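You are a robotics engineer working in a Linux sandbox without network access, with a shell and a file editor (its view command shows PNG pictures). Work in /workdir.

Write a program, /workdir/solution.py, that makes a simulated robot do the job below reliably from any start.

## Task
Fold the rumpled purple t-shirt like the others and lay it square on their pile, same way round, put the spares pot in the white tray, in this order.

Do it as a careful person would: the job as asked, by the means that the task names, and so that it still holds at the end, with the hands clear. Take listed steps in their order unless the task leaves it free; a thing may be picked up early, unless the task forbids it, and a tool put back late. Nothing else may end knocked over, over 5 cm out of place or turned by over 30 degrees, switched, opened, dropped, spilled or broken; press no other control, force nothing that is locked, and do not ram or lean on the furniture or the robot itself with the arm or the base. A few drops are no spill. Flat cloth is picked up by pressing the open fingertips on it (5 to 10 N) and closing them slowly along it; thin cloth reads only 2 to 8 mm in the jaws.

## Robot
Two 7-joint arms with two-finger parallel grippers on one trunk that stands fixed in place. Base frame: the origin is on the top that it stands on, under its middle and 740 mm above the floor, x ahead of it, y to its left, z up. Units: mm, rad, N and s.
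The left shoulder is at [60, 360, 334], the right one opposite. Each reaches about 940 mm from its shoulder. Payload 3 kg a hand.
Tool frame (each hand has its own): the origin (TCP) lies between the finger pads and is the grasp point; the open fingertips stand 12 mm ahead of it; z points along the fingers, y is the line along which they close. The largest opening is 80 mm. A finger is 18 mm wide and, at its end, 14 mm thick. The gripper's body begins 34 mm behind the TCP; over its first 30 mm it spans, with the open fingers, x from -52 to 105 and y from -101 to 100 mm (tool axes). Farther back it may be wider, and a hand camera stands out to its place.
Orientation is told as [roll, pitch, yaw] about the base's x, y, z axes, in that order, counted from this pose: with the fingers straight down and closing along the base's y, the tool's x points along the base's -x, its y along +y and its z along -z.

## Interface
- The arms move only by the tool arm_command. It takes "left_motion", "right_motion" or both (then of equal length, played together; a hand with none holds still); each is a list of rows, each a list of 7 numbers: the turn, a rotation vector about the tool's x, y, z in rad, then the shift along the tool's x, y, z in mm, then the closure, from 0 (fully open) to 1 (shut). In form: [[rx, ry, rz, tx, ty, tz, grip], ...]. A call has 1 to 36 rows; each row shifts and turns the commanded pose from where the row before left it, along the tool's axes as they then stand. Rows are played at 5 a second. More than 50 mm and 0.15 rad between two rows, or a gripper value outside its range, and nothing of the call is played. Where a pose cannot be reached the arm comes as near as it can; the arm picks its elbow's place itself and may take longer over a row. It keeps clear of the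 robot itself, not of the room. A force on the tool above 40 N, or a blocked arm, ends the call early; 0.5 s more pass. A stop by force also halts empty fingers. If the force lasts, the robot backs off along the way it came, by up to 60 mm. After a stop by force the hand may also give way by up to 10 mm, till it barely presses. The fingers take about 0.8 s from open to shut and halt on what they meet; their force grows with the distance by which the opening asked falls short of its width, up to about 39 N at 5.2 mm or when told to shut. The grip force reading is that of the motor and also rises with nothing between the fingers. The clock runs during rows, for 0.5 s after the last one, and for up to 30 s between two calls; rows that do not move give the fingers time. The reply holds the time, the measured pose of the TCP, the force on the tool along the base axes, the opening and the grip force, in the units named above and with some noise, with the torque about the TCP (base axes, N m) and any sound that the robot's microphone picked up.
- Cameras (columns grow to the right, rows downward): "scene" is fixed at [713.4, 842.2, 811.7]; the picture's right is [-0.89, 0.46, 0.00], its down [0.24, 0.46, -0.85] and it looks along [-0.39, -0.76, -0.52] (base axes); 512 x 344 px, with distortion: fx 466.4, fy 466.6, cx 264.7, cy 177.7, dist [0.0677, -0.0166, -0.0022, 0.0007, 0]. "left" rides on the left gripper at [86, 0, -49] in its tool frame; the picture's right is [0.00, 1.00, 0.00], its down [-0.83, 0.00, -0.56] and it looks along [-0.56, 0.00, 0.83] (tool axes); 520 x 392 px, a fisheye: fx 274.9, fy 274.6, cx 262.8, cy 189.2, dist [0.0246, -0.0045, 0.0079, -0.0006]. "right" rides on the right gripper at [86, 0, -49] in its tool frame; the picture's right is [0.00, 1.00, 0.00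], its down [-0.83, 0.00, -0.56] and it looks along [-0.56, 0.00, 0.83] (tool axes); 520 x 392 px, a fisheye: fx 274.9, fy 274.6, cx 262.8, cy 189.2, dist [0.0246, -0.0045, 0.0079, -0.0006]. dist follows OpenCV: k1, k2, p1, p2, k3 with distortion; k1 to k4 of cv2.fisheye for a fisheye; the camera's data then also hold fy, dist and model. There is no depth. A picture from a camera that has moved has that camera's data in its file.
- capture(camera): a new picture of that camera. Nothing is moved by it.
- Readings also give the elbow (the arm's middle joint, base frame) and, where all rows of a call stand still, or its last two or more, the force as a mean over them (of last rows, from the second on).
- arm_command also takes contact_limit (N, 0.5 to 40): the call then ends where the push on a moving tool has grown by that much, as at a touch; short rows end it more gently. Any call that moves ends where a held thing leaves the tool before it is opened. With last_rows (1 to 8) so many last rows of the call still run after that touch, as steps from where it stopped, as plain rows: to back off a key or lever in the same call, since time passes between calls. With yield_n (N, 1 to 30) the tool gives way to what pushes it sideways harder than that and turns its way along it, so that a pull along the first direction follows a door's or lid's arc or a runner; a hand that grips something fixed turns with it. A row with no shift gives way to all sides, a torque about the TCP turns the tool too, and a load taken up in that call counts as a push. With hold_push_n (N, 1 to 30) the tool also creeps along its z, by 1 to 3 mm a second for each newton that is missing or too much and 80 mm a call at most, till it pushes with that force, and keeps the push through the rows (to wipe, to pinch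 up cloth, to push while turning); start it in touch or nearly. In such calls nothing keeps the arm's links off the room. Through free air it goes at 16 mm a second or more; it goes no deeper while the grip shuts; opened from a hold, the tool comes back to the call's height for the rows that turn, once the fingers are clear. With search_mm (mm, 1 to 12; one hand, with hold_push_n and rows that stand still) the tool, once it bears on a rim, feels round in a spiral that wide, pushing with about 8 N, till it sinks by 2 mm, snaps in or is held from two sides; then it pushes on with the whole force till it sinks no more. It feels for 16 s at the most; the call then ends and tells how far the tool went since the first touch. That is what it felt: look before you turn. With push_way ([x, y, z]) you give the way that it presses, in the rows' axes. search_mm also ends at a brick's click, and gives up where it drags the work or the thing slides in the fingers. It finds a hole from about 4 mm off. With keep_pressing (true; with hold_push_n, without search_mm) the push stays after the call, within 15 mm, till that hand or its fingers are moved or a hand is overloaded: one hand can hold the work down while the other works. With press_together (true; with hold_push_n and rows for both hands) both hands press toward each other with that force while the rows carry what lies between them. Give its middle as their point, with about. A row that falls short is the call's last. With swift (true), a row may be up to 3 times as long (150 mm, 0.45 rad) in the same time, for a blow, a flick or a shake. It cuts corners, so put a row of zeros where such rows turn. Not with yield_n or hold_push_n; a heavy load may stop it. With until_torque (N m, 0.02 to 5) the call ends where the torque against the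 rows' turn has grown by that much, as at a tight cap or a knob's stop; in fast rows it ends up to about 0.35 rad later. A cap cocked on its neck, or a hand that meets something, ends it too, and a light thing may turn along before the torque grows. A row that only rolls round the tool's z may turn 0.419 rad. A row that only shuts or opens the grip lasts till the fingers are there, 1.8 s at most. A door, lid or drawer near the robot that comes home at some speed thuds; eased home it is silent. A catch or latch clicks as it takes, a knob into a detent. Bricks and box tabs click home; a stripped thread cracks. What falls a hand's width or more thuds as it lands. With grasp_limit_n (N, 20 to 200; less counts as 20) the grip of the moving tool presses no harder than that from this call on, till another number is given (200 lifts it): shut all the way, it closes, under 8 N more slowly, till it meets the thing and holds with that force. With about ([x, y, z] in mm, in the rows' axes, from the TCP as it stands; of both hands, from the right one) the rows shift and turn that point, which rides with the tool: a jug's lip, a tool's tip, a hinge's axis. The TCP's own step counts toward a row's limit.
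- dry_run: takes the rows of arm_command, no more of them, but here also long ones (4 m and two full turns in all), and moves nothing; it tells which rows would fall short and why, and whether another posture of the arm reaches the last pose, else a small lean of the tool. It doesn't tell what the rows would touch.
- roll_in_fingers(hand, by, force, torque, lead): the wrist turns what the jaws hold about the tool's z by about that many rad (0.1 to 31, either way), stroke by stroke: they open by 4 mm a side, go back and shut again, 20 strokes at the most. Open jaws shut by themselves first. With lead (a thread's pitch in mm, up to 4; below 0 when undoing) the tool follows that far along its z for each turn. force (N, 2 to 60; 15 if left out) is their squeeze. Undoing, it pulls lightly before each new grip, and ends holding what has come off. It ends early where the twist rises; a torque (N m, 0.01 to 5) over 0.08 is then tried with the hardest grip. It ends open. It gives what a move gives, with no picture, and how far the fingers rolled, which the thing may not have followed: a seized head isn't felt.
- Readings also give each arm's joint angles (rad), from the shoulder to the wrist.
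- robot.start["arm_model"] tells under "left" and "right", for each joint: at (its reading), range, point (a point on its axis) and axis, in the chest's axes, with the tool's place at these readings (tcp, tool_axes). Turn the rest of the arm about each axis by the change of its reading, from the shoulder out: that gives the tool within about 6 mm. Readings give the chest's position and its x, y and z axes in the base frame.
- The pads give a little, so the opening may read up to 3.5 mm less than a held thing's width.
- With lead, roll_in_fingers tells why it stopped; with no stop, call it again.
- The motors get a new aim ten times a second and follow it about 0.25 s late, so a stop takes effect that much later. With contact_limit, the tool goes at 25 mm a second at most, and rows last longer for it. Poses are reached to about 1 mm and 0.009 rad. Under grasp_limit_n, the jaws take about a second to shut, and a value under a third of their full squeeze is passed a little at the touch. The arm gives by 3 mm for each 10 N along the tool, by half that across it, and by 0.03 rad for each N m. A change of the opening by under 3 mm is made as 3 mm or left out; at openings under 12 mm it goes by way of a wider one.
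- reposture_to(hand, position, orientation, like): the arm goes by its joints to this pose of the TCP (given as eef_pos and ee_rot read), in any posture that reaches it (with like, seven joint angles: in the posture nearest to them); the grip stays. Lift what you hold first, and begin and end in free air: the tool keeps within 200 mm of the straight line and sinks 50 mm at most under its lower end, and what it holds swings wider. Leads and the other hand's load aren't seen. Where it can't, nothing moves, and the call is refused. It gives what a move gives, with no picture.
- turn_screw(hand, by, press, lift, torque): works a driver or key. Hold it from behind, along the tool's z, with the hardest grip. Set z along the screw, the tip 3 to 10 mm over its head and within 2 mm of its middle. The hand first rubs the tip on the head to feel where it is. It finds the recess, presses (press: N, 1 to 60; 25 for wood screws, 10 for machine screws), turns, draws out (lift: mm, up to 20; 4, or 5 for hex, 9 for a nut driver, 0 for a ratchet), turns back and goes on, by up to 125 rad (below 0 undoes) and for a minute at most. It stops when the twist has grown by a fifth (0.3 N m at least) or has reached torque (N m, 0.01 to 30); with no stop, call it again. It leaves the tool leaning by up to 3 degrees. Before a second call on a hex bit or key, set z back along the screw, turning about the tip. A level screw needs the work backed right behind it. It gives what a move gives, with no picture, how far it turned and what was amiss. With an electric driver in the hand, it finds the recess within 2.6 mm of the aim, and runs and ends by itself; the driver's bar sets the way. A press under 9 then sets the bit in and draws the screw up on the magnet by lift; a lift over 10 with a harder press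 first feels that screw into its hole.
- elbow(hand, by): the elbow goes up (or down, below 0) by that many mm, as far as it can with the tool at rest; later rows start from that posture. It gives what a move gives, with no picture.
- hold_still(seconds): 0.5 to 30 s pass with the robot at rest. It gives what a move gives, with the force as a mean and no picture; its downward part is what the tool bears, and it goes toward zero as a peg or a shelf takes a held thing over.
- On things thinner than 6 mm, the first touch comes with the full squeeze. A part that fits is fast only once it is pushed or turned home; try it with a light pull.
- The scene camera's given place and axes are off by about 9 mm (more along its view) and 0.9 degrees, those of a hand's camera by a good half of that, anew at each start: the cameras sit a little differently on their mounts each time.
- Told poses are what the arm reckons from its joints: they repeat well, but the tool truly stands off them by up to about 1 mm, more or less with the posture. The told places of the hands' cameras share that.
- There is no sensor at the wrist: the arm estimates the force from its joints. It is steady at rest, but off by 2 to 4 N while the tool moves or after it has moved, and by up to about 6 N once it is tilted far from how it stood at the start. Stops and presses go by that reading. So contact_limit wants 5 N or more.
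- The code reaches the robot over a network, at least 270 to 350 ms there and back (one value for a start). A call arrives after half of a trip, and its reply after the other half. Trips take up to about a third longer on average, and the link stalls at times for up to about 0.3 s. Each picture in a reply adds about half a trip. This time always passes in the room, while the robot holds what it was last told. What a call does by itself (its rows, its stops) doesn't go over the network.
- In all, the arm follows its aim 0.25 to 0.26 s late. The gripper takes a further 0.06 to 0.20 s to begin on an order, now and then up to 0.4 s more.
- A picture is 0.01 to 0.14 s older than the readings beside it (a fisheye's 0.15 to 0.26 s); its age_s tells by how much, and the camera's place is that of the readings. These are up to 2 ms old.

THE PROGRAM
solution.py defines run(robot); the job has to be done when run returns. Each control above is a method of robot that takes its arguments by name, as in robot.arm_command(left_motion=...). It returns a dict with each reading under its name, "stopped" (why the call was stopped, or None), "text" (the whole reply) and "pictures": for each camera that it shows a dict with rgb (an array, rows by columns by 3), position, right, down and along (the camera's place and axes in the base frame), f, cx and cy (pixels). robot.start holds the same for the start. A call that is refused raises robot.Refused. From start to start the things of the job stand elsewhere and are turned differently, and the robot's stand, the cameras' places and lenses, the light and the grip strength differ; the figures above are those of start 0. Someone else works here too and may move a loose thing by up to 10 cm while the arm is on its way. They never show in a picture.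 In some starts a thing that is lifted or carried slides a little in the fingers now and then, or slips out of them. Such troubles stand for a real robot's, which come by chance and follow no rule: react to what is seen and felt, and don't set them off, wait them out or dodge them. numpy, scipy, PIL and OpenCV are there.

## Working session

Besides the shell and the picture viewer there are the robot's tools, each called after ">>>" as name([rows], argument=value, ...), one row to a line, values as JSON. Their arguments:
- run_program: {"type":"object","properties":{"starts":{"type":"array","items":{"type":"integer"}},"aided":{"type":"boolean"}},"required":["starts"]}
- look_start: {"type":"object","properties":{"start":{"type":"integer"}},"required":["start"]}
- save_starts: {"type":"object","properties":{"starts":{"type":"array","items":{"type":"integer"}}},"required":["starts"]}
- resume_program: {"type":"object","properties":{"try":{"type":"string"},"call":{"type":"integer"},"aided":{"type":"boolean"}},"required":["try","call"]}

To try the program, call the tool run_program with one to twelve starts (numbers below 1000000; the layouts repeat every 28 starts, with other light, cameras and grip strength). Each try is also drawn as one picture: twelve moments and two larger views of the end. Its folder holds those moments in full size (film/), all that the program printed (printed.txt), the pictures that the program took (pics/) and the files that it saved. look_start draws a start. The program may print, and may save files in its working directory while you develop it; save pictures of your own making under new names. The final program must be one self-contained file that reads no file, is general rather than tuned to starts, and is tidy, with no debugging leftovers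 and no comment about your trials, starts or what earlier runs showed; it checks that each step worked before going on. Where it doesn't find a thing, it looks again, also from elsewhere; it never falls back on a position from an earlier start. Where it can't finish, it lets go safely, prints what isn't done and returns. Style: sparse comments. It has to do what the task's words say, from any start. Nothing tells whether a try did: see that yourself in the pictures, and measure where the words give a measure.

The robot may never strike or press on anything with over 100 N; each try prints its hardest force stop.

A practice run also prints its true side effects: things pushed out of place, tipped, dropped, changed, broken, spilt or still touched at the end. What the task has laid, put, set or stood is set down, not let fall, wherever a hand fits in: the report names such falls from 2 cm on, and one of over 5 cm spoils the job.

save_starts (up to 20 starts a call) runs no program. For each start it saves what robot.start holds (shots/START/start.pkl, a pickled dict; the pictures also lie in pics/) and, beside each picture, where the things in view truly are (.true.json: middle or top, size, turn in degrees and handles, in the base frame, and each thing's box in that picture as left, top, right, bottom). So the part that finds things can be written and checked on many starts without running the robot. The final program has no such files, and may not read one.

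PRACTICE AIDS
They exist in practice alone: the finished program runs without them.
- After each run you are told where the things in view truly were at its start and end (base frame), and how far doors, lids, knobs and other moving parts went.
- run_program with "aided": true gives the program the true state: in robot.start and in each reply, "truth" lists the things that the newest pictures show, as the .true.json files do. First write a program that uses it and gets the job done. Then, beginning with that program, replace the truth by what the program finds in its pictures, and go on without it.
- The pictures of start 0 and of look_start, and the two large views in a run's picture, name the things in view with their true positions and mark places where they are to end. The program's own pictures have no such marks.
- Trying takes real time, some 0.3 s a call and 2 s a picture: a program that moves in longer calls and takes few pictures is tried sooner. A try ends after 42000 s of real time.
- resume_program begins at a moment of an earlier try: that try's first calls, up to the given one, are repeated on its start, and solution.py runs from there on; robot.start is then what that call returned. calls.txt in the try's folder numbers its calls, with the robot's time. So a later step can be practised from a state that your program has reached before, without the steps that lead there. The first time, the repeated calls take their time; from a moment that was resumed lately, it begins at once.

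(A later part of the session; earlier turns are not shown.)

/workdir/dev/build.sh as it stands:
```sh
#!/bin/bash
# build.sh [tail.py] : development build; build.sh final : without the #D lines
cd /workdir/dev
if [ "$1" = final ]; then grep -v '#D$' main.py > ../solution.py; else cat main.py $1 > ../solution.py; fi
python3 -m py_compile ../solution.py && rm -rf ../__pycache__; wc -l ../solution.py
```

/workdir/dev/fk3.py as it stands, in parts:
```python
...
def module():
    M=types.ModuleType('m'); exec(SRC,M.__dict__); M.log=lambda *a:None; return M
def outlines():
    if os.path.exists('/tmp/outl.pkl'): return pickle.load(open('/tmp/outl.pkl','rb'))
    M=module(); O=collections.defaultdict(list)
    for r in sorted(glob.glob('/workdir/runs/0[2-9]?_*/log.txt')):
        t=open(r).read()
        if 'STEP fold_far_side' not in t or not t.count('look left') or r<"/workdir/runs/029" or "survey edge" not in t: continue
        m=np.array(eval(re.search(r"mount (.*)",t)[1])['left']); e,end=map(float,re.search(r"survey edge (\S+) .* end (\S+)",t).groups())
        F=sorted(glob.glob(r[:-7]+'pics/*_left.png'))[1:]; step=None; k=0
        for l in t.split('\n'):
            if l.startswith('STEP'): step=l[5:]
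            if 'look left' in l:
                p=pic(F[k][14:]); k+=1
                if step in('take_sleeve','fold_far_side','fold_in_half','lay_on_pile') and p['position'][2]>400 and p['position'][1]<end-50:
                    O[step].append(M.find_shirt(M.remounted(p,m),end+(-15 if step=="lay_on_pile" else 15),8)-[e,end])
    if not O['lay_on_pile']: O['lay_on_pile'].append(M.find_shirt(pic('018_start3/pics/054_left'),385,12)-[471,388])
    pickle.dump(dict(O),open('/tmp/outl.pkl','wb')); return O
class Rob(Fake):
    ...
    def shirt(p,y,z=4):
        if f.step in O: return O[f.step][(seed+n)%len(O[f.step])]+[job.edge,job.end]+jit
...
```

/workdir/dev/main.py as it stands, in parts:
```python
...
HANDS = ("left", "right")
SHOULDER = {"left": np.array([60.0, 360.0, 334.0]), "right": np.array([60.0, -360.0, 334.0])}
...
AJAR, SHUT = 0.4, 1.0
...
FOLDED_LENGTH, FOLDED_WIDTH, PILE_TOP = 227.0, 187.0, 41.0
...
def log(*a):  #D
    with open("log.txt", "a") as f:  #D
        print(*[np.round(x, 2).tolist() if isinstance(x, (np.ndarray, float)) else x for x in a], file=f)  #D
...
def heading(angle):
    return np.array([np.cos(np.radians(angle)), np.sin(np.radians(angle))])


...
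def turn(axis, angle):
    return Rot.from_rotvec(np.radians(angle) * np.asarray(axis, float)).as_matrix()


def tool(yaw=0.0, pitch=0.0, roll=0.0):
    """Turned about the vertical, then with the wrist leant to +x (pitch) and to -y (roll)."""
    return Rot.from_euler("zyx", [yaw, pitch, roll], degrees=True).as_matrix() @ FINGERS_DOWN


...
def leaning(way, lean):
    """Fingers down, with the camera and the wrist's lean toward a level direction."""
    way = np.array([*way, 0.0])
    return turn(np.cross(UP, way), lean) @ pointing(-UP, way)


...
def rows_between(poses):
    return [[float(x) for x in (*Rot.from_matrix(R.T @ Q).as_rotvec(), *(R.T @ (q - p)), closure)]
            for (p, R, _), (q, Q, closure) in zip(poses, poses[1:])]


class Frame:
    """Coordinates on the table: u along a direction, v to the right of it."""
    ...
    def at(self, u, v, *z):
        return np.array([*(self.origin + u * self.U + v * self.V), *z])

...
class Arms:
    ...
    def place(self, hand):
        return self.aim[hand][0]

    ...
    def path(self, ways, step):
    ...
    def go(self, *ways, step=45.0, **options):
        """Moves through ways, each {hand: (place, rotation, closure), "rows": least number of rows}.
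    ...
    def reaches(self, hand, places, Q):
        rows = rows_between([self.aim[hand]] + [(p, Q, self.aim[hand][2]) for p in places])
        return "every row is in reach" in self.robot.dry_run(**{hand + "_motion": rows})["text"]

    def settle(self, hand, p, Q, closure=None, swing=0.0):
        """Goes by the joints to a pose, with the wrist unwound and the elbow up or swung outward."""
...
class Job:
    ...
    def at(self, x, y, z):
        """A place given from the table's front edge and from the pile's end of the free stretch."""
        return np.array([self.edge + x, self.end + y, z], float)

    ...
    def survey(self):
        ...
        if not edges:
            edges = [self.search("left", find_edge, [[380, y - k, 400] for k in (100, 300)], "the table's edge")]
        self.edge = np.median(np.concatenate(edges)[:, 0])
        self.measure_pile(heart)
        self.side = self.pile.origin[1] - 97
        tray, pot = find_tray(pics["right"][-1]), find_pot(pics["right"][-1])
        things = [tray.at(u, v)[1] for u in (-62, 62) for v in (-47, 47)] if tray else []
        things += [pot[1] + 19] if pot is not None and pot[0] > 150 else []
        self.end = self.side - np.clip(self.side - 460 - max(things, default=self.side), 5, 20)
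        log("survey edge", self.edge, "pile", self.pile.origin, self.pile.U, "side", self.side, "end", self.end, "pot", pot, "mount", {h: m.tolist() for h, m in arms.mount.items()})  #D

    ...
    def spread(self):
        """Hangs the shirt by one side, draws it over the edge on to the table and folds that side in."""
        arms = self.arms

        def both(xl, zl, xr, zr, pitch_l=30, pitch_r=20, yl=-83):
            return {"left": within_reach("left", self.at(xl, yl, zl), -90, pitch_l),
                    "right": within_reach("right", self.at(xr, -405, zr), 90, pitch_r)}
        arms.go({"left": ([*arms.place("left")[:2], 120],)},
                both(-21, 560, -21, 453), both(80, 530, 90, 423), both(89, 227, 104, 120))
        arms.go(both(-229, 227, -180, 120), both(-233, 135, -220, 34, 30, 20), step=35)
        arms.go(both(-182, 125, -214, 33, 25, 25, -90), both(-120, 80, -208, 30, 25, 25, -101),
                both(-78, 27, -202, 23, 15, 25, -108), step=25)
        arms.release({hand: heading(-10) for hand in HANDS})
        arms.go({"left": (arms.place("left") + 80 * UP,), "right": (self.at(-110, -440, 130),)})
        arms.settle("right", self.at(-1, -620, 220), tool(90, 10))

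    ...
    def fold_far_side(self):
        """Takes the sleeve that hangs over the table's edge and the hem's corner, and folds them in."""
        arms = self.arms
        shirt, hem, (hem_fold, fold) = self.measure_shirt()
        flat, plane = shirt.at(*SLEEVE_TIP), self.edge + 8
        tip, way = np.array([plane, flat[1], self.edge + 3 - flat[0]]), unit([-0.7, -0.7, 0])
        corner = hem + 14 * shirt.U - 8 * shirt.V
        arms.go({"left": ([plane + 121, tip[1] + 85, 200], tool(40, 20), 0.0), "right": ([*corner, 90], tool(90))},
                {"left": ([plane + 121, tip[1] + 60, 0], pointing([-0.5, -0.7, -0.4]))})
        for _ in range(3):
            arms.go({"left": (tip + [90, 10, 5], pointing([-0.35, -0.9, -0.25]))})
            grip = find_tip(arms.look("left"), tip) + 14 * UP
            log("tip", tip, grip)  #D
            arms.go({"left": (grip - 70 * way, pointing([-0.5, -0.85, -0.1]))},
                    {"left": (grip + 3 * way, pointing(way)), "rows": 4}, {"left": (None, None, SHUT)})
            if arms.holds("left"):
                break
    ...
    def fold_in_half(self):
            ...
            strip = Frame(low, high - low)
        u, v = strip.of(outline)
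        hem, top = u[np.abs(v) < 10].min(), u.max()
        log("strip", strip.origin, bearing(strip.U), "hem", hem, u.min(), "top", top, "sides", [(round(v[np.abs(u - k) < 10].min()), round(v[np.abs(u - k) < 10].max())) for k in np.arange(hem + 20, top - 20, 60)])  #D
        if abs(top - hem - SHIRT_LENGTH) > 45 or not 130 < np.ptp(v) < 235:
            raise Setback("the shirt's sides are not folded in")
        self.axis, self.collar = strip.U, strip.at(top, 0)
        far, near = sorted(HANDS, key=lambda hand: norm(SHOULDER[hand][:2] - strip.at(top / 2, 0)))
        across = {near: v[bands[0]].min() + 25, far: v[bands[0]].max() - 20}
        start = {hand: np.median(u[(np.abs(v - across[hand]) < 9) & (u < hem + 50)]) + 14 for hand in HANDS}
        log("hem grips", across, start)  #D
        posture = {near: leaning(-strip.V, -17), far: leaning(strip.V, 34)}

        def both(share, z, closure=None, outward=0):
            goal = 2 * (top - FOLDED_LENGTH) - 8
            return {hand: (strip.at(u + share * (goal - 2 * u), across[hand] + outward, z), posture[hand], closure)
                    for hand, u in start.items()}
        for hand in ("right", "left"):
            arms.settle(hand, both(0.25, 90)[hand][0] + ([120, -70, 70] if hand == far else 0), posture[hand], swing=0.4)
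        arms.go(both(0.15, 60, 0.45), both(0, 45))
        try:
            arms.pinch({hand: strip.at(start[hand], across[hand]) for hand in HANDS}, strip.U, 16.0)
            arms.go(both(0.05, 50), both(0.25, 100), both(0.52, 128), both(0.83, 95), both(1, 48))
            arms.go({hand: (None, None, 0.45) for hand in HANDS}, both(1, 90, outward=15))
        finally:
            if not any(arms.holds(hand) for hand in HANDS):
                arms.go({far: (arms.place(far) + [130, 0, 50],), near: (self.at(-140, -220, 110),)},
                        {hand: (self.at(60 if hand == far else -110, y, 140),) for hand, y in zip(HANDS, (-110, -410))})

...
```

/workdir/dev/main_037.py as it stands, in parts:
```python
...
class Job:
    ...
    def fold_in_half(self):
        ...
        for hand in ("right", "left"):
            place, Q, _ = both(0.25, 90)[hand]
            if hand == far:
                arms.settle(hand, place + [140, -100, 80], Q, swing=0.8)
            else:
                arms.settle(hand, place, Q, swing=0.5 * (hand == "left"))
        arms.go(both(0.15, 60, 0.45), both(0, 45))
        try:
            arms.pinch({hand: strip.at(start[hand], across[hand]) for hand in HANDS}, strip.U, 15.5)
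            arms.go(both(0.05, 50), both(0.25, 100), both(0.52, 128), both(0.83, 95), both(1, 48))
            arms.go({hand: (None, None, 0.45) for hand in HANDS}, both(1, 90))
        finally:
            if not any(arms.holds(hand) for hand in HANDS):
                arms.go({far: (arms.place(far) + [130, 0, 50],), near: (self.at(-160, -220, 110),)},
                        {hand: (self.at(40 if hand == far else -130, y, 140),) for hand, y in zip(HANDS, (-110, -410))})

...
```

```bash
cd /workdir/dev; for n in 24 20; do echo == $n; grep -E "CAND|settle" ../runs/038_start$n/log.txt | sed -e 's/the arm would meet//g' -e 's/every row is in reach/OK/g' | cut -c1-330; done
```

```text
== 24
  r settle t=3.8 [560.3, -401.6, 250.0] q [-0.1, 0.2, 0.0, 2.0, -0.0, 1.3, -0.1] dev 0.05 None
  r settle t=8.8 [517.1, -336.6, 160.3] q [0.0, 0.3, 0.0, 2.1, 0.1, 1.3, -3.0] dev 0.02 None
  l settle t=11.3 [261.8, -257.7, 100.2] q [0.8, 0.7, 0.5, 1.7, -0.2, 0.9, 1.2] dev 0.0 None
CAND -12 0.5 31 0 dx 0 gap 0 20 left hand would fall short: row 6, 14, 17, 19, 20 (row 6:  the robot's body; short by 22.0 mm and 0.0 rad; another posture of the arm reaches the last pose)
CAND -12 0.5 31 0 dx -12 gap 0 20 left hand would fall short: row 5, 6, 12, 13, 15, 17, 20 (row 5:  the robot's body; short by 17.0 mm and 0.0 rad; another posture of the arm reaches the last pose)
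CAND -12 0.5 31 0 dx -24 gap 0 21 left hand would fall short: row 5, 6, 7, 8, 12, 13, 14, 15, 17, 18, 21 (row 5:  the robot's body; short by 3.0 mm and 0.0 rad; another posture of the arm reaches the last pose)
CAND -12 0.5 31 0 dx 0 gap 10 20 left hand would fall short: row 6, 13, 15, 17, 19, 20 (row 6:  the robot's body; short by 22.0 mm and 0.0 rad; another posture of the arm reaches the last pose)
CAND -12 0.5 31 0 dx 0 gap 20 20 left hand would fall short: row 6, 11, 12, 14, 16, 18 (row 6:  the robot's body; short by 22.0 mm and 0.0 rad; another posture of the arm reaches the last pose)
  r settle t=17.9 [559.6, -401.8, 250.4] q [0.0, 0.2, -0.1, 2.0, -0.0, 1.3, -0.1] dev 0.09 None
  r settle t=22.9 [516.5, -336.0, 159.5] q [0.0, 0.3, -0.0, 2.1, 0.1, 1.3, -3.0] dev 0.02 None
  l settle t=24.9 [260.4, -258.0, 100.3] q [0.7, 0.7, 0.6, 1.7, -0.3, 0.8, 1.3] dev 0.03 None
CAND -8 0.6 31 0 dx 0 gap 0 20 left hand would fall short: row 5, 6 (row 5:  the robot's body; short by 9.0 mm and 0.0 rad; another posture of the arm reaches the last pose)
CAND -8 0.6 31 0 dx -12 gap 0 20 left hand would fall short: row 5, 6 (row 5:  the robot's body; short by 27.0 mm and 0.0 rad; another posture of the arm reaches the last pose)
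CAND -8 0.6 31 0 dx -24 gap 0 21 left hand would fall short: row 5, 6, 7 (row 5:  the robot's body; short by 11.0 mm and 0.0 rad; another posture of the arm reaches the last pose)
CAND -8 0.6 31 0 dx 0 gap 10 20 left hand would fall short: row 5, 6, 14, 17 (row 5:  the robot's body; short by 9.0 mm and 0.0 rad; another posture of the arm reaches the last pose)
CAND -8 0.6 31 0 dx 0 gap 20 20 left hand would fall short: row 5, 6, 13, 15, 17, 20 (row 5:  the robot's body; short by 9.0 mm and 0.0 rad; another posture of the arm reaches the last pose)
  r settle t=31.6 [559.9, -402.2, 250.3] q [-0.0, 0.2, -0.1, 2.0, -0.0, 1.3, -0.1] dev 0.07 None
  r settle t=36.6 [517.0, -336.3, 159.9] q [-0.0, 0.3, 0.0, 2.1, 0.1, 1.3, -3.0] dev 0.03 None
  l settle t=38.2 [260.2, -258.0, 100.1] q [0.9, 0.7, 0.3, 1.7, 0.1, 0.9, 1.0] dev 0.0 None
CAND -16 0.3 31 0 dx 0 gap 0 20 left hand would fall short: row 14, 16, 18, 20 (row 14:  the other arm; short by 26.0 mm and 0.0 rad; another posture of the arm reaches the last pose)
CAND -16 0.3 31 0 dx -12 gap 0 20 left hand would fall short: row 5, 6, 7, 10, 11, 13, 15, 17, 19, 20 (row 5:  the robot's body; short by 7.0 mm and 0.0 rad; another posture of the arm reaches the last pose)
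CAND -16 0.3 31 0 dx -24 gap 0 21 left hand would fall short: row 6, 7, 8, 11, 12, 13, 15, 18, 20, 21 (row 6:  the robot's body; short by 25.0 mm and 0.0 rad; another posture of the arm reaches the last pose)
CAND -16 0.3 31 0 dx 0 gap 10 20 left hand would fall short: row 10 (row 10:  the other arm; short by 18.0 mm and 0.0 rad; another posture of the arm reaches the last pose) | right hand would fall short: row 10 (row 10:  the other arm; short by 11.0 mm and 0.0 rad; another posture of the arm reaches the last pose)
CAND -16 0.3 31 0 dx 0 gap 20 20 left hand would fall short: row 11, 12, 14, 18 (row 11:  the other arm; short by 5.0 mm and 0.0 rad; another posture of the arm reaches the last pose) | right hand would fall short: row 4, 12 (row 4:  the other arm; short by 15.0 mm and 0.0 rad; another posture of the arm reaches the last pose)
  r settle t=45.0 [560.2, -401.8, 250.0] q [-0.1, 0.2, -0.0, 2.0, -0.0, 1.3, -0.1] dev 0.01 None
  r settle t=49.9 [517.1, -336.5, 159.9] q [-0.3, 0.3, 0.3, 2.1, 0.0, 1.3, -3.0] dev 0.01 None
  l settle t=51.3 [260.6, -257.6, 100.2] q [0.8, 0.7, 0.5, 1.7, -0.2, 0.9, 1.2] dev 0.01 None
CAND -12 0.5 31 0.3 dx 0 gap 0 20 left hand would fall short: row 6, 13, 14, 16, 17, 19, 20 (row 6:  the robot's body; short by 25.0 mm and 0.0 rad; another posture of the arm reaches the last pose)
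CAND -12 0.5 31 0.3 dx -12 gap 0 20 left hand would fall short: row 5, 6, 12, 14, 16, 17, 19, 20 (row 5:  the robot's body; short by 18.0 mm and 0.0 rad; another posture of the arm reaches the last pose)
CAND -12 0.5 31 0.3 dx -24 gap 0 21 left hand would fall short: row 5, 6, 7, 8, 11, 12, 13, 14, 16, 18, 20, 21 (row 5:  the robot's body; short by 3.0 mm and 0.0 rad; another posture of the arm reaches the last pose)
CAND -12 0.5 31 0.3 dx 0 gap 10 20 left hand would fall short: row 6, 12, 14, 16, 17, 18, 19, 20 (row 6:  the robot's body; short by 25.0 mm and 0.0 rad; another posture of the arm reaches the last pose)
CAND -12 0.5 31 0.3 dx 0 gap 20 20 left hand would fall short: row 6, 11, 12, 14, 16, 17, 19 (row 6:  the robot's body; short by 25.0 mm and 0.0 rad; another posture of the arm reaches the last pose)
  r settle t=57.8 [559.6, -402.7, 250.5] q [-0.1, 0.2, -0.0, 2.0, -0.0, 1.3, -0.1] dev 0.02 None
  r settle t=62.8 [516.7, -336.1, 159.9] q [0.0, 0.3, -0.0, 2.1, 0.1, 1.3, -3.0] dev 0.0 None
  l settle t=63.9 [260.7, -257.8, 99.9] q [0.8, 0.8, 0.5, 1.7, -0.1, 0.9, 1.1] dev 0.01 None
CAND -16 0.5 31 0 dx 0 gap 0 20 left hand would fall short: row 14, 16, 18, 20 (row 14:  the other arm; short by 28.0 mm and 0.0 rad; another posture of the arm reaches the last pose)
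CAND -16 0.5 31 0 dx -12 gap 0 20 left hand would fall short: row 5, 6, 7, 10, 11, 12, 14, 16, 17, 19, 20 (row 5:  the robot's body; short by 7.0 mm and 0.0 rad; another posture of the arm reaches the last pose)
CAND -16 0.5 31 0 dx -24 gap 0 21 left hand would fall short: row 6, 7, 8, 10, 11, 12, 13, 15, 17, 19, 21 (row 6:  the robot's body; short by 25.0 mm and 0.0 rad; another posture of the arm reaches the last pose)
CAND -16 0.5 31 0 dx 0 gap 10 20 OK
CAND -16 0.5 31 0 dx 0 gap 20 20 left hand would fall short: row 11, 12, 15, 18 (row 11:  the other arm; short by 9.0 mm and 0.0 rad; another posture of the arm reaches the last pose) | right hand would fall short: row 4 (row 4:  the other arm; short by 15.0 mm and 0.0 rad; another posture of the arm reaches the last pose)
  r settle t=70.5 [560.3, -402.2, 249.7] q [-0.0, 0.2, -0.0, 2.0, -0.0, 1.3, -0.1] dev 0.04 None
  r settle t=75.5 [516.9, -336.0, 160.2] q [0.0, 0.3, -0.0, 2.1, 0.1, 1.3, -3.0] dev 0.02 None
  l settle t=77.1 [260.8, -257.9, 99.9] q [0.5, 0.9, 0.8, 1.7, -0.5, 0.9, 1.4] dev 0.03 None
CAND -12 0.8 31 0 dx 0 gap 0 20 left hand would fall short: row 6, 14, 16, 17, 19, 20 (row 6:  the robot's body; short by 25.0 mm and 0.0 rad; another posture of the arm reaches the last pose)
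CAND -12 0.8 31 0 dx -12 gap 0 20 left hand would fall short: row 5, 6, 12, 13, 16, 18, 19, 20 (row 5:  the robot's body; short by 18.0 mm and 0.0 rad; another posture of the arm reaches the last pose)
CAND -12 0.8 31 0 dx -24 gap 0 21 left hand would fall short: row 5, 6, 7, 8, 12, 13, 15, 17, 18, 21 (row 5:  the robot's body; short by 3.0 mm and 0.0 rad; another posture of the arm reaches the last pose)
CAND -12 0.8 31 0 dx 0 gap 10 20 left hand would fall short: row 6, 13, 14, 16, 17, 19, 20 (row 6:  the robot's body; short by 25.0 mm and 0.0 rad; another posture of the arm reaches the last pose)
CAND -12 0.8 31 0 dx 0 gap 20 20 left hand would fall short: row 6, 12, 14, 16, 18, 20 (row 6:  the other arm; short by 25.0 mm and 0.0 rad; another posture of the arm reaches the last pose)
== 20
  l settle t=3.8 [560.1, 251.4, 249.6] q [0.2, 0.2, -0.0, 2.0, 0.1, 1.3, 0.2] dev 0.05 None
  r settle t=6.3 [260.5, 63.2, 100.0] q [0.6, 0.3, 0.5, 2.5, 0.1, 0.5, 1.1] dev 0.02 None
  l settle t=12.1 [516.8, -15.5, 160.0] q [0.6, 0.6, 0.1, 1.6, 0.2, 1.4, -2.7] dev 0.05 None
CAND -12 0.5 31 0 dx 0 gap 0 20 OK
CAND -12 0.5 31 0 dx -12 gap 0 20 OK
CAND -12 0.5 31 0 dx -24 gap 0 21 OK
CAND -12 0.5 31 0 dx 0 gap 10 20 OK
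CAND -12 0.5 31 0 dx 0 gap 20 20 OK
  l settle t=19.0 [559.8, 252.1, 250.7] q [0.2, 0.2, -0.0, 2.0, 0.1, 1.3, 0.2] dev 0.02 None
  r settle t=20.9 [260.5, 62.8, 100.2] q [1.1, 0.2, 0.0, 2.4, 0.4, 0.6, 0.9] dev 0.0 None
  l settle t=25.7 [517.0, -15.2, 160.6] q [0.3, 0.6, 0.3, 1.6, 0.1, 1.4, -2.6] dev 0.03 None
CAND -12 0 31 0.3 dx 0 gap 0 20 OK
CAND -12 0 31 0.3 dx -12 gap 0 20 OK
CAND -12 0 31 0.3 dx -24 gap 0 21 OK
CAND -12 0 31 0.3 dx 0 gap 10 20 OK
CAND -12 0 31 0.3 dx 0 gap 20 20 OK
  l settle t=32.5 [560.2, 251.7, 250.5] q [0.2, 0.2, -0.0, 2.0, 0.1, 1.3, 0.2] dev 0.03 None
  r settle t=34.1 [260.6, 63.2, 99.7] q [0.8, 0.3, 0.3, 2.4, 0.2, 0.5, 1.0] dev 0.0 None
  l settle t=38.9 [516.9, -15.2, 159.9] q [0.3, 0.6, 0.4, 1.6, 0.1, 1.4, -2.6] dev 0.05 None
CAND -12 0.3 31 0.3 dx 0 gap 0 20 OK
CAND -12 0.3 31 0.3 dx -12 gap 0 20 OK
CAND -12 0.3 31 0.3 dx -24 gap 0 21 OK
CAND -12 0.3 31 0.3 dx 0 gap 10 20 OK
CAND -12 0.3 31 0.3 dx 0 gap 20 20 OK
  l settle t=45.5 [560.2, 251.4, 249.8] q [0.2, 0.2, -0.0, 2.0, 0.1, 1.3, 0.2] dev 0.04 None
  r settle t=46.8 [260.6, 63.2, 99.8] q [0.8, 0.2, 0.3, 2.5, 0.1, 0.5, 1.1] dev 0.04 None
  l settle t=51.6 [516.7, -15.5, 160.2] q [0.3, 0.6, 0.3, 1.6, 0.1, 1.4, -2.6] dev 0.04 None
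CAND -8 0.3 31 0.3 dx 0 gap 0 20 OK
CAND -8 0.3 31 0.3 dx -12 gap 0 20 OK
CAND -8 0.3 31 0.3 dx -24 gap 0 21 OK
CAND -8 0.3 31 0.3 dx 0 gap 10 20 OK
CAND -8 0.3 31 0.3 dx 0 gap 20 20 OK
```

```bash
cd /workdir/dev; cat > fk6.py <<'E'
"""Scores postures for the half fold."""
import sys,itertools,warnings; warnings.simplefilter('ignore')
from fk3 import *
def trial(n,org,ang,nl,ns,fl,fs,nt,ft,nl2):
    M=module(); f=Rob(n); f.worst={}; f.step='x'; np.random.seed(0); arms=M.Arms(f); strip=M.Frame(org,M.heading(ang)); hem,top=-45,378
    far,near=('right','left') if f.B else ('left','right')
    across={near:-86+22,far:72}; start={near:-42,far:-25}; X=[*strip.V,0]
    def both(share,z,c=None):
        goal=2*(top-227)-8; k=np.clip(share*1.6-.1,0,1)
        post={near:M.turn(X,-nt*(1-k))@M.leaning(-strip.V,nl+(nl2-nl)*k),far:M.turn(X,ft*(1-k))@M.leaning(strip.V,fl)}
        return {h:(strip.at(u+share*(goal-2*u),across[h],z),post[h],c) for h,u in start.items()}
    f.step='pre'
    try:
        arms.settle(far,both(.25,90)[far][0]+[120,-70,70],both(.25,90)[far][1],swing=fs); arms.settle(near,*both(.25,100)[near][:2],swing=ns)
        f.step='hem'; arms.go(both(.15,70),both(0,45)); arms.go(both(0,18)); q0={h:f.q[h].round(1).tolist() for h in f.q}
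        f.step='arc'; arms.go(both(0.05,52),both(0.23,105),both(0.52,128),both(0.83,95),both(1,46)); arms.go(both(1.0,90))
    except M.Setback: return [(-99,f.step,'blocked')],0,0
    W={k:v for k,v in f.worst.items() if k[0]!='pre'}
    need=lambda k:-30 if 'table:cam' in k else -10 if 'table' in k else -15 if ':j' in k else -5 if 'pile' in k else 35 if 'arms' in k else 0
    L=sorted((round(v[0]-need(v[1])),k[0],v[1]) for k,v in W.items())
    return L[:4],q0,{h:f.q[h].round(1).tolist() for h in f.q}
if __name__=='__main__':
    from multiprocessing import Pool
    cases={'A':(20,(320,3),84),'B':(24,(318,-318),83)}
    t=sys.argv[1]; P=list(itertools.product(*[eval(a) for a in sys.argv[2:9]]))
    R=Pool(2).starmap(trial,[cases[t]+p for p in P])
    for p,r in sorted(zip(P,R),key=lambda x:-x[1][0][0][0])[:int(os.environ.get('N',8))][::-1]: print(p,r[0]); 
    print(r[1:])
E
python3 - <<'E'
import sys; sys.path.insert(0,'/workdir/dev')
from fk3 import *
M=module(); print((M.turn([1,0,0],10)@M.leaning((1,0),0))[:,2])
E
for nt in 0 8; do for ft in 0 8 15; do echo nt $nt ft $ft; N=2 python3 fk6.py B '[-8,-13,-18,-23]' '[0.3,0.6]' '[30]' '[0,0.4]' "[$nt]" "[$ft]" '[0]' | grep -v '^({'; done; done
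```

```text
[ 0.          0.17364818 -0.98480775]
nt 0 ft 0
(-8, 0.6, 30, 0, 0, 0, 0) [(2, 'hem', 'arms:B-S1'), (7, 'arc', 'arms:B-S1'), (35, 'hem', 'r:table:cam'), (37, 'hem', 'l:table:J3')]
(-13, 0.6, 30, 0, 0, 0, 0) [(3, 'arc', 'arms:W-B'), (3, 'hem', 'arms:W-B1'), (35, 'hem', 'r:table:cam'), (37, 'hem', 'l:table:J3')]
nt 0 ft 8
(-18, 0.3, 30, 0, 0, 8, 0) [(1, 'arc', 'arms:J-box'), (1, 'hem', 'arms:J-box'), (35, 'hem', 'l:table:J3'), (35, 'hem', 'r:table:cam')]
(-13, 0.6, 30, 0, 0, 8, 0) [(8, 'hem', 'arms:B-S1'), (10, 'arc', 'arms:J-box'), (35, 'hem', 'r:table:cam'), (37, 'hem', 'l:table:J3')]
nt 0 ft 15
(-18, 0.3, 30, 0, 0, 15, 0) [(1, 'arc', 'arms:J-box'), (1, 'hem', 'arms:J-box'), (35, 'hem', 'l:table:J3'), (35, 'hem', 'r:table:cam')]
(-13, 0.6, 30, 0, 0, 15, 0) [(6, 'hem', 'arms:B-S1'), (10, 'arc', 'arms:B-S1'), (35, 'hem', 'r:table:cam'), (37, 'hem', 'l:table:J3')]
nt 8 ft 0
(-13, 0.6, 30, 0, 8, 0, 0) [(9, 'arc', 'arms:J-box'), (9, 'hem', 'arms:J-box'), (35, 'hem', 'r:table:cam'), (36, 'hem', 'l:table:J3')]
(-8, 0.6, 30, 0, 8, 0, 0) [(15, 'hem', 'arms:B-S1'), (18, 'arc', 'arms:J-box'), (35, 'hem', 'r:table:cam'), (37, 'hem', 'l:table:J3')]
nt 8 ft 8
(-13, 0.6, 30, 0, 8, 8, 0) [(9, 'arc', 'arms:J-box'), (9, 'hem', 'arms:J-box'), (35, 'hem', 'r:table:cam'), (36, 'hem', 'l:table:J3')]
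(-8, 0.6, 30, 0, 8, 8, 0) [(13, 'hem', 'arms:B-S1'), (18, 'arc', 'arms:J-box'), (35, 'hem', 'r:table:cam'), (37, 'hem', 'l:table:J3')]
nt 8 ft 15
(-13, 0.6, 30, 0, 8, 15, 0) [(10, 'hem', 'arms:J-box'), (11, 'arc', 'arms:J-box'), (35, 'hem', 'r:table:cam'), (36, 'hem', 'l:table:J3')]
(-8, 0.6, 30, 0, 8, 15, 0) [(11, 'hem', 'arms:B-S1'), (18, 'arc', 'arms:B-S1'), (35, 'hem', 'r:table:cam'), (37, 'hem', 'l:table:J3')]
```

```bash
cd /workdir/dev; sed -i "s/cases={'A':(20,(320,3),84),'B':(24,(318,-318),83)}/cases={'A':(20,(331,5),85),'B':(24,(330,-312),84)}/" fk6.py; N=5 python3 fk6.py B '[-8,-11,-14]' '[0.3,0.6]' '[30]' '[0,0.3]' "[0]" "[6]" '[0,7]';  N=5 python3 fk6.py A '[-11]' '[0.3,0.6]' '[30]' '[0,0.3]' "[0]" "[0,6]" '[-11,-4,3]'
cat > tail_dry2.py <<'E'


def run(robot):
    arms = Arms(robot)
    B = robot.start["truth"][0]["centre"][1] < -60
    far, near = ("right", "left") if B else ("left", "right")
    arms.go({hand: ([max(arms.place(hand)[0], 400), arms.place(hand)[1], 350], None, AJAR) for hand in HANDS})
    for nl, ns, nl2, ft, fs in ((-12, .5, 0, 6, 0), (-12, .5, 5, 0, 0), (-12, .5, -4, 6, .3), (-15, .5, 0, 6, 0)) if B else ((-12, .5, 0, 6, 0.3), (-12, 0.3, -12, 6, .3), (-12, .3, -4, 6, .3)):
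        def both(share, z, dx=0, gap=0):
            strip = Frame((330 + dx, -312 if B else 5), heading(84))
            start, across = {near: -42, far: -25}, {near: -86 + 22, far: 72 - gap}
            k = np.clip(share * 1.6 - .1, 0, 1)
            posture = {near: leaning(-strip.V, nl + k * (nl2 - nl)), far: turn([*strip.V, 0], ft * (1 - k)) @ leaning(strip.V, 30)}
            goal = 2 * (378 - FOLDED_LENGTH) - 8
            return {hand: (strip.at(u + share * (goal - 2 * u), across[hand], z), posture[hand], None) for hand, u in start.items()}
        try:
            arms.settle(far, [560, SHOULDER[far][1] * 0.7 - (150 if B else 0), 250], tool(0, 20))
            for hand in ("right", "left"):
                p, Q, _ = both(0.25, 100)[hand]
                arms.settle(hand, p + ([120, -70, 60] if hand == far else 0), Q, swing=fs if hand == far else ns)
        except Setback as e:
            log("CAND", nl, ns, nl2, ft, fs, e)
            continue
        for dx, gap in ((0, 0), (-12, 0), (-24, 0), (0, 10), (0, 20), (0, 30)):
            path = arms.path([both(*a, dx, gap) for a in ((0.15, 60), (0, 45), (0, 18), (0.05, 50), (0.25, 100), (0.52, 128), (0.83, 95), (1, 48), (1, 90))], 27)
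            r = robot.dry_run(**{h + "_motion": rows_between([arms.aim[h]] + [at[h] for at in path]) for h in HANDS})
            log("CAND", nl, ns, nl2, ft, fs, "dx", dx, "gap", gap, len(path), r["text"][:420].replace("\n", " | "))
E
./build.sh tail_dry2.py
```

```text
(-11, 0.3, 30, 0, 0, 6, 7) [(8, 'hem', 'arms:B-S1'), (10, 'arc', 'arms:B-S1'), (37, 'hem', 'l:table:J3'), (42, 'arc', 'l:pile:h4')]
(-8, 0.6, 30, 0, 0, 6, 7) [(12, 'hem', 'arms:B-S1'), (18, 'arc', 'arms:B-S1'), (37, 'hem', 'l:table:J3'), (42, 'arc', 'l:pile:h4')]
(-8, 0.6, 30, 0, 0, 6, 0) [(12, 'hem', 'arms:B-S1'), (17, 'arc', 'arms:B-S1'), (37, 'hem', 'l:table:J3'), (42, 'arc', 'l:pile:h4')]
(-11, 0.6, 30, 0, 0, 6, 7) [(13, 'arc', 'arms:J-box'), (13, 'hem', 'arms:J-box'), (37, 'hem', 'l:table:J3'), (42, 'arc', 'l:pile:h4')]
(-11, 0.6, 30, 0, 0, 6, 0) [(13, 'arc', 'arms:J-box'), (13, 'hem', 'arms:J-box'), (37, 'hem', 'l:table:J3'), (42, 'arc', 'l:pile:h4')]
({'left': [0.9, 1.2, 0.6, 1.2, -0.4, 1.0, 1.3], 'right': [-0.0, 0.4, 0.0, 2.5, 0.2, 0.8, -3.3]}, {'left': [0.2, 0.2, 0.7, 2.7, -0.4, 0.3, 1.1], 'right': [0.4, 0.5, 0.3, 2.0, 0.3, 1.0, -2.6]})
(-11, 0.3, 30, 0, 0, 0, -11) [(12, 'arc', 'arms:B1-W'), (13, 'hem', 'arms:box-J'), (32, 'arc', 'r:pile:J3'), (37, 'hem', 'r:table:J3')]
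(-11, 0.3, 30, 0, 0, 6, -4) [(13, 'arc', 'arms:box-J'), (13, 'hem', 'arms:B-J2'), (32, 'arc', 'r:pile:J3'), (37, 'hem', 'r:table:J3')]
(-11, 0.6, 30, 0, 0, 0, 3) [(14, 'arc', 'arms:box-J'), (14, 'hem', 'arms:box-J'), (32, 'arc', 'r:pile:J3'), (37, 'hem', 'r:table:J3')]
(-11, 0.6, 30, 0, 0, 0, -4) [(14, 'arc', 'arms:B-W'), (14, 'hem', 'arms:box-J'), (32, 'arc', 'r:pile:J3'), (37, 'hem', 'r:table:J3')]
(-11, 0.3, 30, 0, 0, 0, -4) [(14, 'arc', 'arms:box-J'), (14, 'hem', 'arms:box-J'), (32, 'arc', 'r:pile:J3'), (37, 'hem', 'r:table:J3')]
({'left': [0.7, 0.7, 0.1, 2.0, 0.3, 1.0, -2.7], 'right': [0.6, 0.4, 0.3, 2.7, 0.2, 0.2, 0.8]}, {'left': [0.3, 0.2, -0.2, 2.4, 0.1, 1.0, -3.2], 'right': [1.1, 0.9, 0.2, 1.3, -0.1, 1.0, 1.4]})
1052 ../solution.py
```

>>> run_program(starts=[24,20], aided=true)

```text
start 24: the program ran to its end; ended at 52 s after 37 calls; force stops 0; side effects: none; picture: runs/039_start24/film.png
truly, at the start (base frame, mm): purple t-shirt middle [278.0, -185.0, 22.0], its own corners (two of the hem, then the upper outer ends) [[334.0, -183.0, 3.0], [272.0, -189.0, 2.0], [272.0, -115.0, 1.0], [274.0, -308.0, 2.0]], the middle of its top edge [222.0, -199.0, 2.0], 22% lying open; spares pot middle [211.0, -659.0, 17.0], turned 98.0 degrees; order tray top [289.0, -513.0, 4.0], turned 70.0 degrees; white tray middle [289.0, -513.0, 11.0], turned 70.0 degrees
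truly, at the end (base frame, mm): purple t-shirt middle [278.0, -185.0, 22.0], its own corners (two of the hem, then the upper outer ends) [[334.0, -183.0, 3.0], [272.0, -189.0, 2.0], [272.0, -115.0, 1.0], [274.0, -308.0, 2.0]], the middle of its top edge [222.0, -199.0, 2.0], 22% lying open; spares pot middle [211.0, -659.0, 17.0], turned 98.0 degrees; order tray top [289.0, -513.0, 4.0], turned 70.0 degrees; white tray middle [289.0, -513.0, 11.0], turned 70.0 degrees; folded purple t-shirt middle [265.0, 181.0, 10.0], turned 89.0 degrees; folded purple t-shirt middle [275.0, 185.0, 31.0], turned 91.0 degrees

start 20: the program ran to its end; ended at 41 s after 28 calls; force stops 0; side effects: none; picture: runs/039_start20/film.png
truly, at the start (base frame, mm): purple t-shirt middle [286.0, 78.0, 22.0], its own corners (two of the hem, then the upper outer ends) [[340.0, 92.0, 3.0], [281.0, 73.0, 2.0], [265.0, 145.0, 1.0], [309.0, -43.0, 2.0]], the middle of its top edge [235.0, 52.0, 2.0], 22% lying open; spares pot middle [288.0, -369.0, 17.0], turned 28.0 degrees; order tray top [178.0, -149.0, 4.0], turned 20.0 degrees
truly, at the end (base frame, mm): purple t-shirt middle [286.0, 78.0, 22.0], its own corners (two of the hem, then the upper outer ends) [[340.0, 92.0, 3.0], [281.0, 73.0, 2.0], [265.0, 145.0, 1.0], [309.0, -43.0, 2.0]], the middle of its top edge [235.0, 52.0, 2.0], 22% lying open; spares pot middle [288.0, -369.0, 17.0], turned 28.0 degrees; order tray top [178.0, -149.0, 4.0], turned 20.0 degrees; white tray middle [178.0, -149.0, 11.0], turned 20.0 degrees; folded purple t-shirt middle [265.0, 481.0, 10.0], turned 89.0 degrees; folded purple t-shirt middle [275.0, 485.0, 31.0], turned 91.0 degrees
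```

```bash
cd /workdir/dev; for n in 24 20; do echo == $n; grep -E "CAND" ../runs/039_start$n/log.txt | sed -e 's/the arm would meet//g' -e 's/every row is in reach/OK/g' -e 's/ and 0.0 rad; another posture of the arm reaches the last pose//g' -e 's/ hand would fall short//g'| cut -c1-230; done
```

```text
== 24
CAND -12 0.5 0 6 0 dx 0 gap 0 31 OK
CAND -12 0.5 0 6 0 dx -12 gap 0 31 left: row 9, 10 (row 9:  the robot's body; short by 5.0 mm)
CAND -12 0.5 0 6 0 dx -24 gap 0 31 left: row 8, 9, 10 (row 8:  the robot's body; short by 10.0 mm)
CAND -12 0.5 0 6 0 dx 0 gap 10 31 OK
CAND -12 0.5 0 6 0 dx 0 gap 20 31 OK
CAND -12 0.5 0 6 0 dx 0 gap 30 31 left: row 12 (row 12:  the other arm; short by 10.0 mm) | right: row 12 (row 12:  the other arm; short by 10.0 mm)
CAND -12 0.5 5 0 0 dx 0 gap 0 31 OK
CAND -12 0.5 5 0 0 dx -12 gap 0 31 left: row 9, 10 (row 9:  the robot's body; short by 6.0 mm)
CAND -12 0.5 5 0 0 dx -24 gap 0 31 left: row 8, 9, 10 (row 8:  the robot's body; short by 11.0 mm)
CAND -12 0.5 5 0 0 dx 0 gap 10 31 OK
CAND -12 0.5 5 0 0 dx 0 gap 20 31 OK
CAND -12 0.5 5 0 0 dx 0 gap 30 31 left: row 8 (row 8:  the other arm; short by 11.0 mm)
CAND -12 0.5 -4 6 0.3 dx 0 gap 0 31 OK
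CAND -12 0.5 -4 6 0.3 dx -12 gap 0 31 left: row 9, 10 (row 9:  the robot's body; short by 4.0 mm)
CAND -12 0.5 -4 6 0.3 dx -24 gap 0 31 left: row 8, 9, 10 (row 8:  the robot's body; short by 9.0 mm)
CAND -12 0.5 -4 6 0.3 dx 0 gap 10 31 OK
CAND -12 0.5 -4 6 0.3 dx 0 gap 20 31 left: row 24, 30 (row 24:  the other arm; short by 15.0 mm)
CAND -12 0.5 -4 6 0.3 dx 0 gap 30 31 left: row 8 (row 8:  the other arm; short by 11.0 mm) | right: row 7, 8 (row 7:  the other arm; short by 6.0 mm)
CAND -15 0.5 0 6 0 dx 0 gap 0 31 OK
CAND -15 0.5 0 6 0 dx -12 gap 0 31 left: row 10 (row 10:  the robot's body; short by 4.0 mm)
CAND -15 0.5 0 6 0 dx -24 gap 0 31 left: row 9, 10 (row 9:  the robot's body; short by 20.0 mm and 0.017 rad; another posture of the arm reaches the last pose)
CAND -15 0.5 0 6 0 dx 0 gap 10 31 OK
CAND -15 0.5 0 6 0 dx 0 gap 20 31 right: row 10, 12, 13 (row 10:  the other arm; short by 14.0 mm)
CAND -15 0.5 0 6 0 dx 0 gap 30 31 left: row 8, 9, 10, 13 (row 8:  the other arm; short by 16.0 mm and 0.017 rad; another posture of the arm reaches the last pose) | right: row 7, 8 (row 7:  the other arm; short by 16.0 mm)
== 20
CAND -12 0.5 0 6 0.3 dx 0 gap 0 31 OK
CAND -12 0.5 0 6 0.3 dx -12 gap 0 31 OK
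CAND -12 0.5 0 6 0.3 dx -24 gap 0 31 OK
CAND -12 0.5 0 6 0.3 dx 0 gap 10 31 OK
CAND -12 0.5 0 6 0.3 dx 0 gap 20 31 OK
CAND -12 0.5 0 6 0.3 dx 0 gap 30 31 right: row 31 (row 31:  the other arm; short by 21.0 mm)
CAND -12 0.3 -12 6 0.3 dx 0 gap 0 31 OK
CAND -12 0.3 -12 6 0.3 dx -12 gap 0 31 OK
CAND -12 0.3 -12 6 0.3 dx -24 gap 0 31 OK
CAND -12 0.3 -12 6 0.3 dx 0 gap 10 31 OK
CAND -12 0.3 -12 6 0.3 dx 0 gap 20 31 right: row 22, 23, 24, 25, 27, 29 (row 22:  the other arm; short by 17.0 mm)
CAND -12 0.3 -12 6 0.3 dx 0 gap 30 31 right: row 20, 21, 22, 23, 25, 27, 29 (row 20:  the other arm; short by 18.0 mm)
CAND -12 0.3 -4 6 0.3 dx 0 gap 0 31 OK
CAND -12 0.3 -4 6 0.3 dx -12 gap 0 31 OK
CAND -12 0.3 -4 6 0.3 dx -24 gap 0 31 OK
CAND -12 0.3 -4 6 0.3 dx 0 gap 10 31 OK
CAND -12 0.3 -4 6 0.3 dx 0 gap 20 31 right: row 29, 30, 31 (row 29:  the other arm; short by 15.0 mm)
CAND -12 0.3 -4 6 0.3 dx 0 gap 30 31 right: row 28, 29 (row 28:  the other arm; short by 25.0 mm)
```

```bash
cd /workdir/dev; python3 - <<'E'
s=open('main.py').read()
def rep(a,b):
    global s
    assert s.count(a)==1,(s.count(a),a)
    s=s.replace(a,b)
rep("default=self.side), 5, 20)","default=self.side), 5, 15)")
rep('''        arms.go(both(-229, 227, -180, 120), both(-233, 135, -220, 34, 30, 20), step=35)
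        arms.go(both(-182, 125, -214, 33, 25, 25, -90), both(-120, 80, -208, 30, 25, 25, -101),
                both(-78, 27, -202, 23, 15, 25, -108), step=25)''',
'''        arms.go(both(-221, 227, -168, 120), both(-225, 135, -207, 34, 30, 20), step=35)
        arms.go(both(-174, 125, -201, 33, 25, 25, -90), both(-112, 80, -195, 30, 25, 25, -101),
                both(-70, 27, -189, 23, 15, 25, -108), step=25)''')
rep("across = {near: v[bands[0]].min() + 25, far: v[bands[0]].max() - 20}",
    '''across = {near: v[bands[0]].min() + 22, far: v[bands[0]].max() - 15}
        across[near] += np.clip(SHOULDER[far][0] + 210 - strip.at(hem, across[near])[0], 0, 18)''')
rep('''        posture = {near: leaning(-strip.V, -17), far: leaning(strip.V, 34)}
''','')
rep('''            goal = 2 * (top - FOLDED_LENGTH) - 8
''','''            goal = 2 * (top - FOLDED_LENGTH) - 8
            posture = {near: leaning(-strip.V, np.interp(share, (0.05, 0.7), (-12, 2))), far: leaning(strip.V, 30)}
''')
rep('''            arms.settle(hand, both(0.25, 90)[hand][0] + ([120, -70, 70] if hand == far else 0), posture[hand], swing=0.4)
        arms.go(both(0.15, 60, 0.45), both(0, 45))
''','''            place, Q, _ = both(0.25, 100)[hand]
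            arms.settle(hand, place + [120, -70, 60] if hand == far else place, Q, swing=0.5 * (hand == near))
        arms.go(both(0.15, 60, 0.45), both(0, 45), step=27)
''')
rep("both(0.83, 95), both(1, 48))","both(0.83, 95), both(1, 48), step=27)")
rep("strip.U, 16.0)","strip.U, 15.5)")
rep('''        corner = hem + 14 * shirt.U - 8 * shirt.V
''','''        corner = hem + 14 * shirt.U - 8 * shirt.V
        corner[0] = min(corner[0], self.edge - 3)
''')
open('main.py','w').write(s)
E
sed -i 's#r<"/workdir/runs/029"#r<"/workdir/runs/037"#' fk3.py; rm /tmp/outl.pkl;  python3 fk3.py 20 21 27 24 4 14 19; ./build.sh
```

```text
A survey r:side=10(s21 c2)
A lay_diagonal l:back=10(s20 c17)
A fold_far_side l:pile:cam=3(s20 c35)
A fold_in_half arms:box-J=38(s20 c44)
A lay_on_pile arms:B2-B=31(s20 c58) l:j4=5(s20 c55)
B hang arms:B-S1=-2(s24 c10)
B lay_diagonal arms:box-B=38(s19 c18)
B take_sleeve arms:h0-B=23(s19 c19)
B spread arms:B-B=55(s4 c22)
B fold_far_side l:pile:h0=0(s19 c34)
B fold_in_half arms:J2-B2=1(s19 c41)
B lay_on_pile arms:B-B=13(s24 c58)
1028 ../solution.py
```

>>> run_program(starts=[24,14,20,23], aided=true)

```text
start 24: the program ran to its end; ended at 189 s after 86 calls; force stops 0; side effects: none; picture: runs/040_start24/film.png
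truly, at the start (base frame, mm): purple t-shirt middle [278.0, -185.0, 22.0], its own corners (two of the hem, then the upper outer ends) [[334.0, -183.0, 3.0], [272.0, -189.0, 2.0], [272.0, -115.0, 1.0], [274.0, -308.0, 2.0]], the middle of its top edge [222.0, -199.0, 2.0], 22% lying open; spares pot middle [211.0, -659.0, 17.0], turned 98.0 degrees; order tray top [289.0, -513.0, 4.0], turned 70.0 degrees; white tray middle [289.0, -513.0, 11.0], turned 70.0 degrees
truly, at the end (base frame, mm): purple t-shirt middle [350.0, -135.0, 8.0], its own corners (two of the hem, then the upper outer ends) [[382.0, -341.0, 10.0], [308.0, -363.0, 9.0], [422.0, -25.0, 11.0], [273.0, -23.0, 24.0]], the middle of its top edge [373.0, 53.0, 2.0], 47% lying open; spares pot middle [287.0, -515.0, 21.0], turned 98.0 degrees; order tray top [289.0, -513.0, 4.0], turned 70.0 degrees; white tray middle [289.0, -513.0, 11.0], turned 70.0 degrees; folded purple t-shirt middle [275.0, 185.0, 31.0], turned 91.0 degrees; folded purple t-shirt middle [265.0, 181.0, 10.0], turned 89.0 degrees
Not done: folding the shirt on to the pile, because a pose is out of reach (it found no way there; nothing moved).

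start 14: the program ran to its end; ended at 184 s after 86 calls; force stops 0; side effects: none; picture: runs/040_start14/film.png
truly, at the start (base frame, mm): purple t-shirt middle [300.0, -230.0, 22.0], its own corners (two of the hem, then the upper outer ends) [[355.0, -222.0, 3.0], [295.0, -234.0, 2.0], [286.0, -161.0, 1.0], [310.0, -352.0, 2.0]], the middle of its top edge [246.0, -251.0, 2.0], 22% lying open; spares pot middle [153.0, -620.0, 17.0], turned 41.0 degrees; order tray top [336.0, -552.0, 4.0], turned 117.0 degrees; white tray middle [336.0, -552.0, 11.0], turned 117.0 degrees
truly, at the end (base frame, mm): purple t-shirt middle [352.0, -130.0, 9.0], its own corners (two of the hem, then the upper outer ends) [[385.0, -333.0, 17.0], [308.0, -360.0, 6.0], [421.0, -29.0, 10.0], [282.0, -18.0, 26.0]], the middle of its top edge [376.0, 59.0, 2.0], 46% lying open; spares pot middle [335.0, -552.0, 21.0], turned 37.0 degrees; order tray top [336.0, -552.0, 4.0], turned 117.0 degrees; white tray middle [336.0, -552.0, 11.0], turned 117.0 degrees; folded purple t-shirt middle [275.0, 185.0, 31.0], turned 91.0 degrees; folded purple t-shirt middle [265.0, 181.0, 10.0], turned 89.0 degrees
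Not done: folding the shirt on to the pile, because a pose is out of reach (it found no way there; nothing moved).

start 20: the program ran to its end; ended at 264 s after 109 calls; force stops 0; side effects: none; picture: runs/040_start20/film.png
truly, at the start (base frame, mm): purple t-shirt middle [286.0, 78.0, 22.0], its own corners (two of the hem, then the upper outer ends) [[340.0, 92.0, 3.0], [281.0, 73.0, 2.0], [265.0, 145.0, 1.0], [309.0, -43.0, 2.0]], the middle of its top edge [235.0, 52.0, 2.0], 22% lying open; spares pot middle [288.0, -369.0, 17.0], turned 28.0 degrees; order tray top [178.0, -149.0, 4.0], turned 20.0 degrees
truly, at the end (base frame, mm): purple t-shirt middle [280.0, 489.0, 55.0], its own corners (two of the hem, then the upper outer ends) [[183.0, 429.0, 44.0], [197.0, 532.0, 60.0], [235.0, 442.0, 63.0], [234.0, 546.0, 57.0]], the middle of its top edge [166.0, 494.0, 43.0], 27% lying open; spares pot middle [176.0, -151.0, 21.0], turned 38.0 degrees; order tray top [178.0, -149.0, 4.0], turned 20.0 degrees; white tray middle [178.0, -149.0, 11.0], turned 20.0 degrees; folded purple t-shirt middle [277.0, 484.0, 31.0], turned 92.0 degrees; folded purple t-shirt middle [266.0, 480.0, 10.0], turned 89.0 degrees

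start 23: the program ran to its end; ended at 254 s after 109 calls; force stops 0; side effects: none; picture: runs/040_start23/film.png
truly, at the start (base frame, mm): purple t-shirt middle [216.0, 87.0, 22.0], its own corners (two of the hem, then the upper outer ends) [[269.0, 103.0, 3.0], [211.0, 82.0, 2.0], [192.0, 153.0, 1.0], [244.0, -33.0, 2.0]], the middle of its top edge [165.0, 59.0, 2.0], 22% lying open; spares pot middle [146.0, -230.0, 17.0], turned 54.0 degrees; order tray top [189.0, -124.0, 4.0], turned 172.0 degrees; white tray middle [189.0, -124.0, 11.0], turned 172.0 degrees
truly, at the end (base frame, mm): purple t-shirt middle [275.0, 487.0, 56.0], its own corners (two of the hem, then the upper outer ends) [[193.0, 431.0, 49.0], [197.0, 530.0, 49.0], [231.0, 440.0, 73.0], [215.0, 533.0, 58.0]], the middle of its top edge [169.0, 496.0, 43.0], 26% lying open; spares pot middle [183.0, -126.0, 21.0], turned 14.0 degrees; order tray top [189.0, -124.0, 4.0], turned 172.0 degrees; white tray middle [189.0, -124.0, 11.0], turned 172.0 degrees; folded purple t-shirt middle [275.0, 485.0, 31.0], turned 91.0 degrees; folded purple t-shirt middle [265.0, 481.0, 10.0], turned 89.0 degrees
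```

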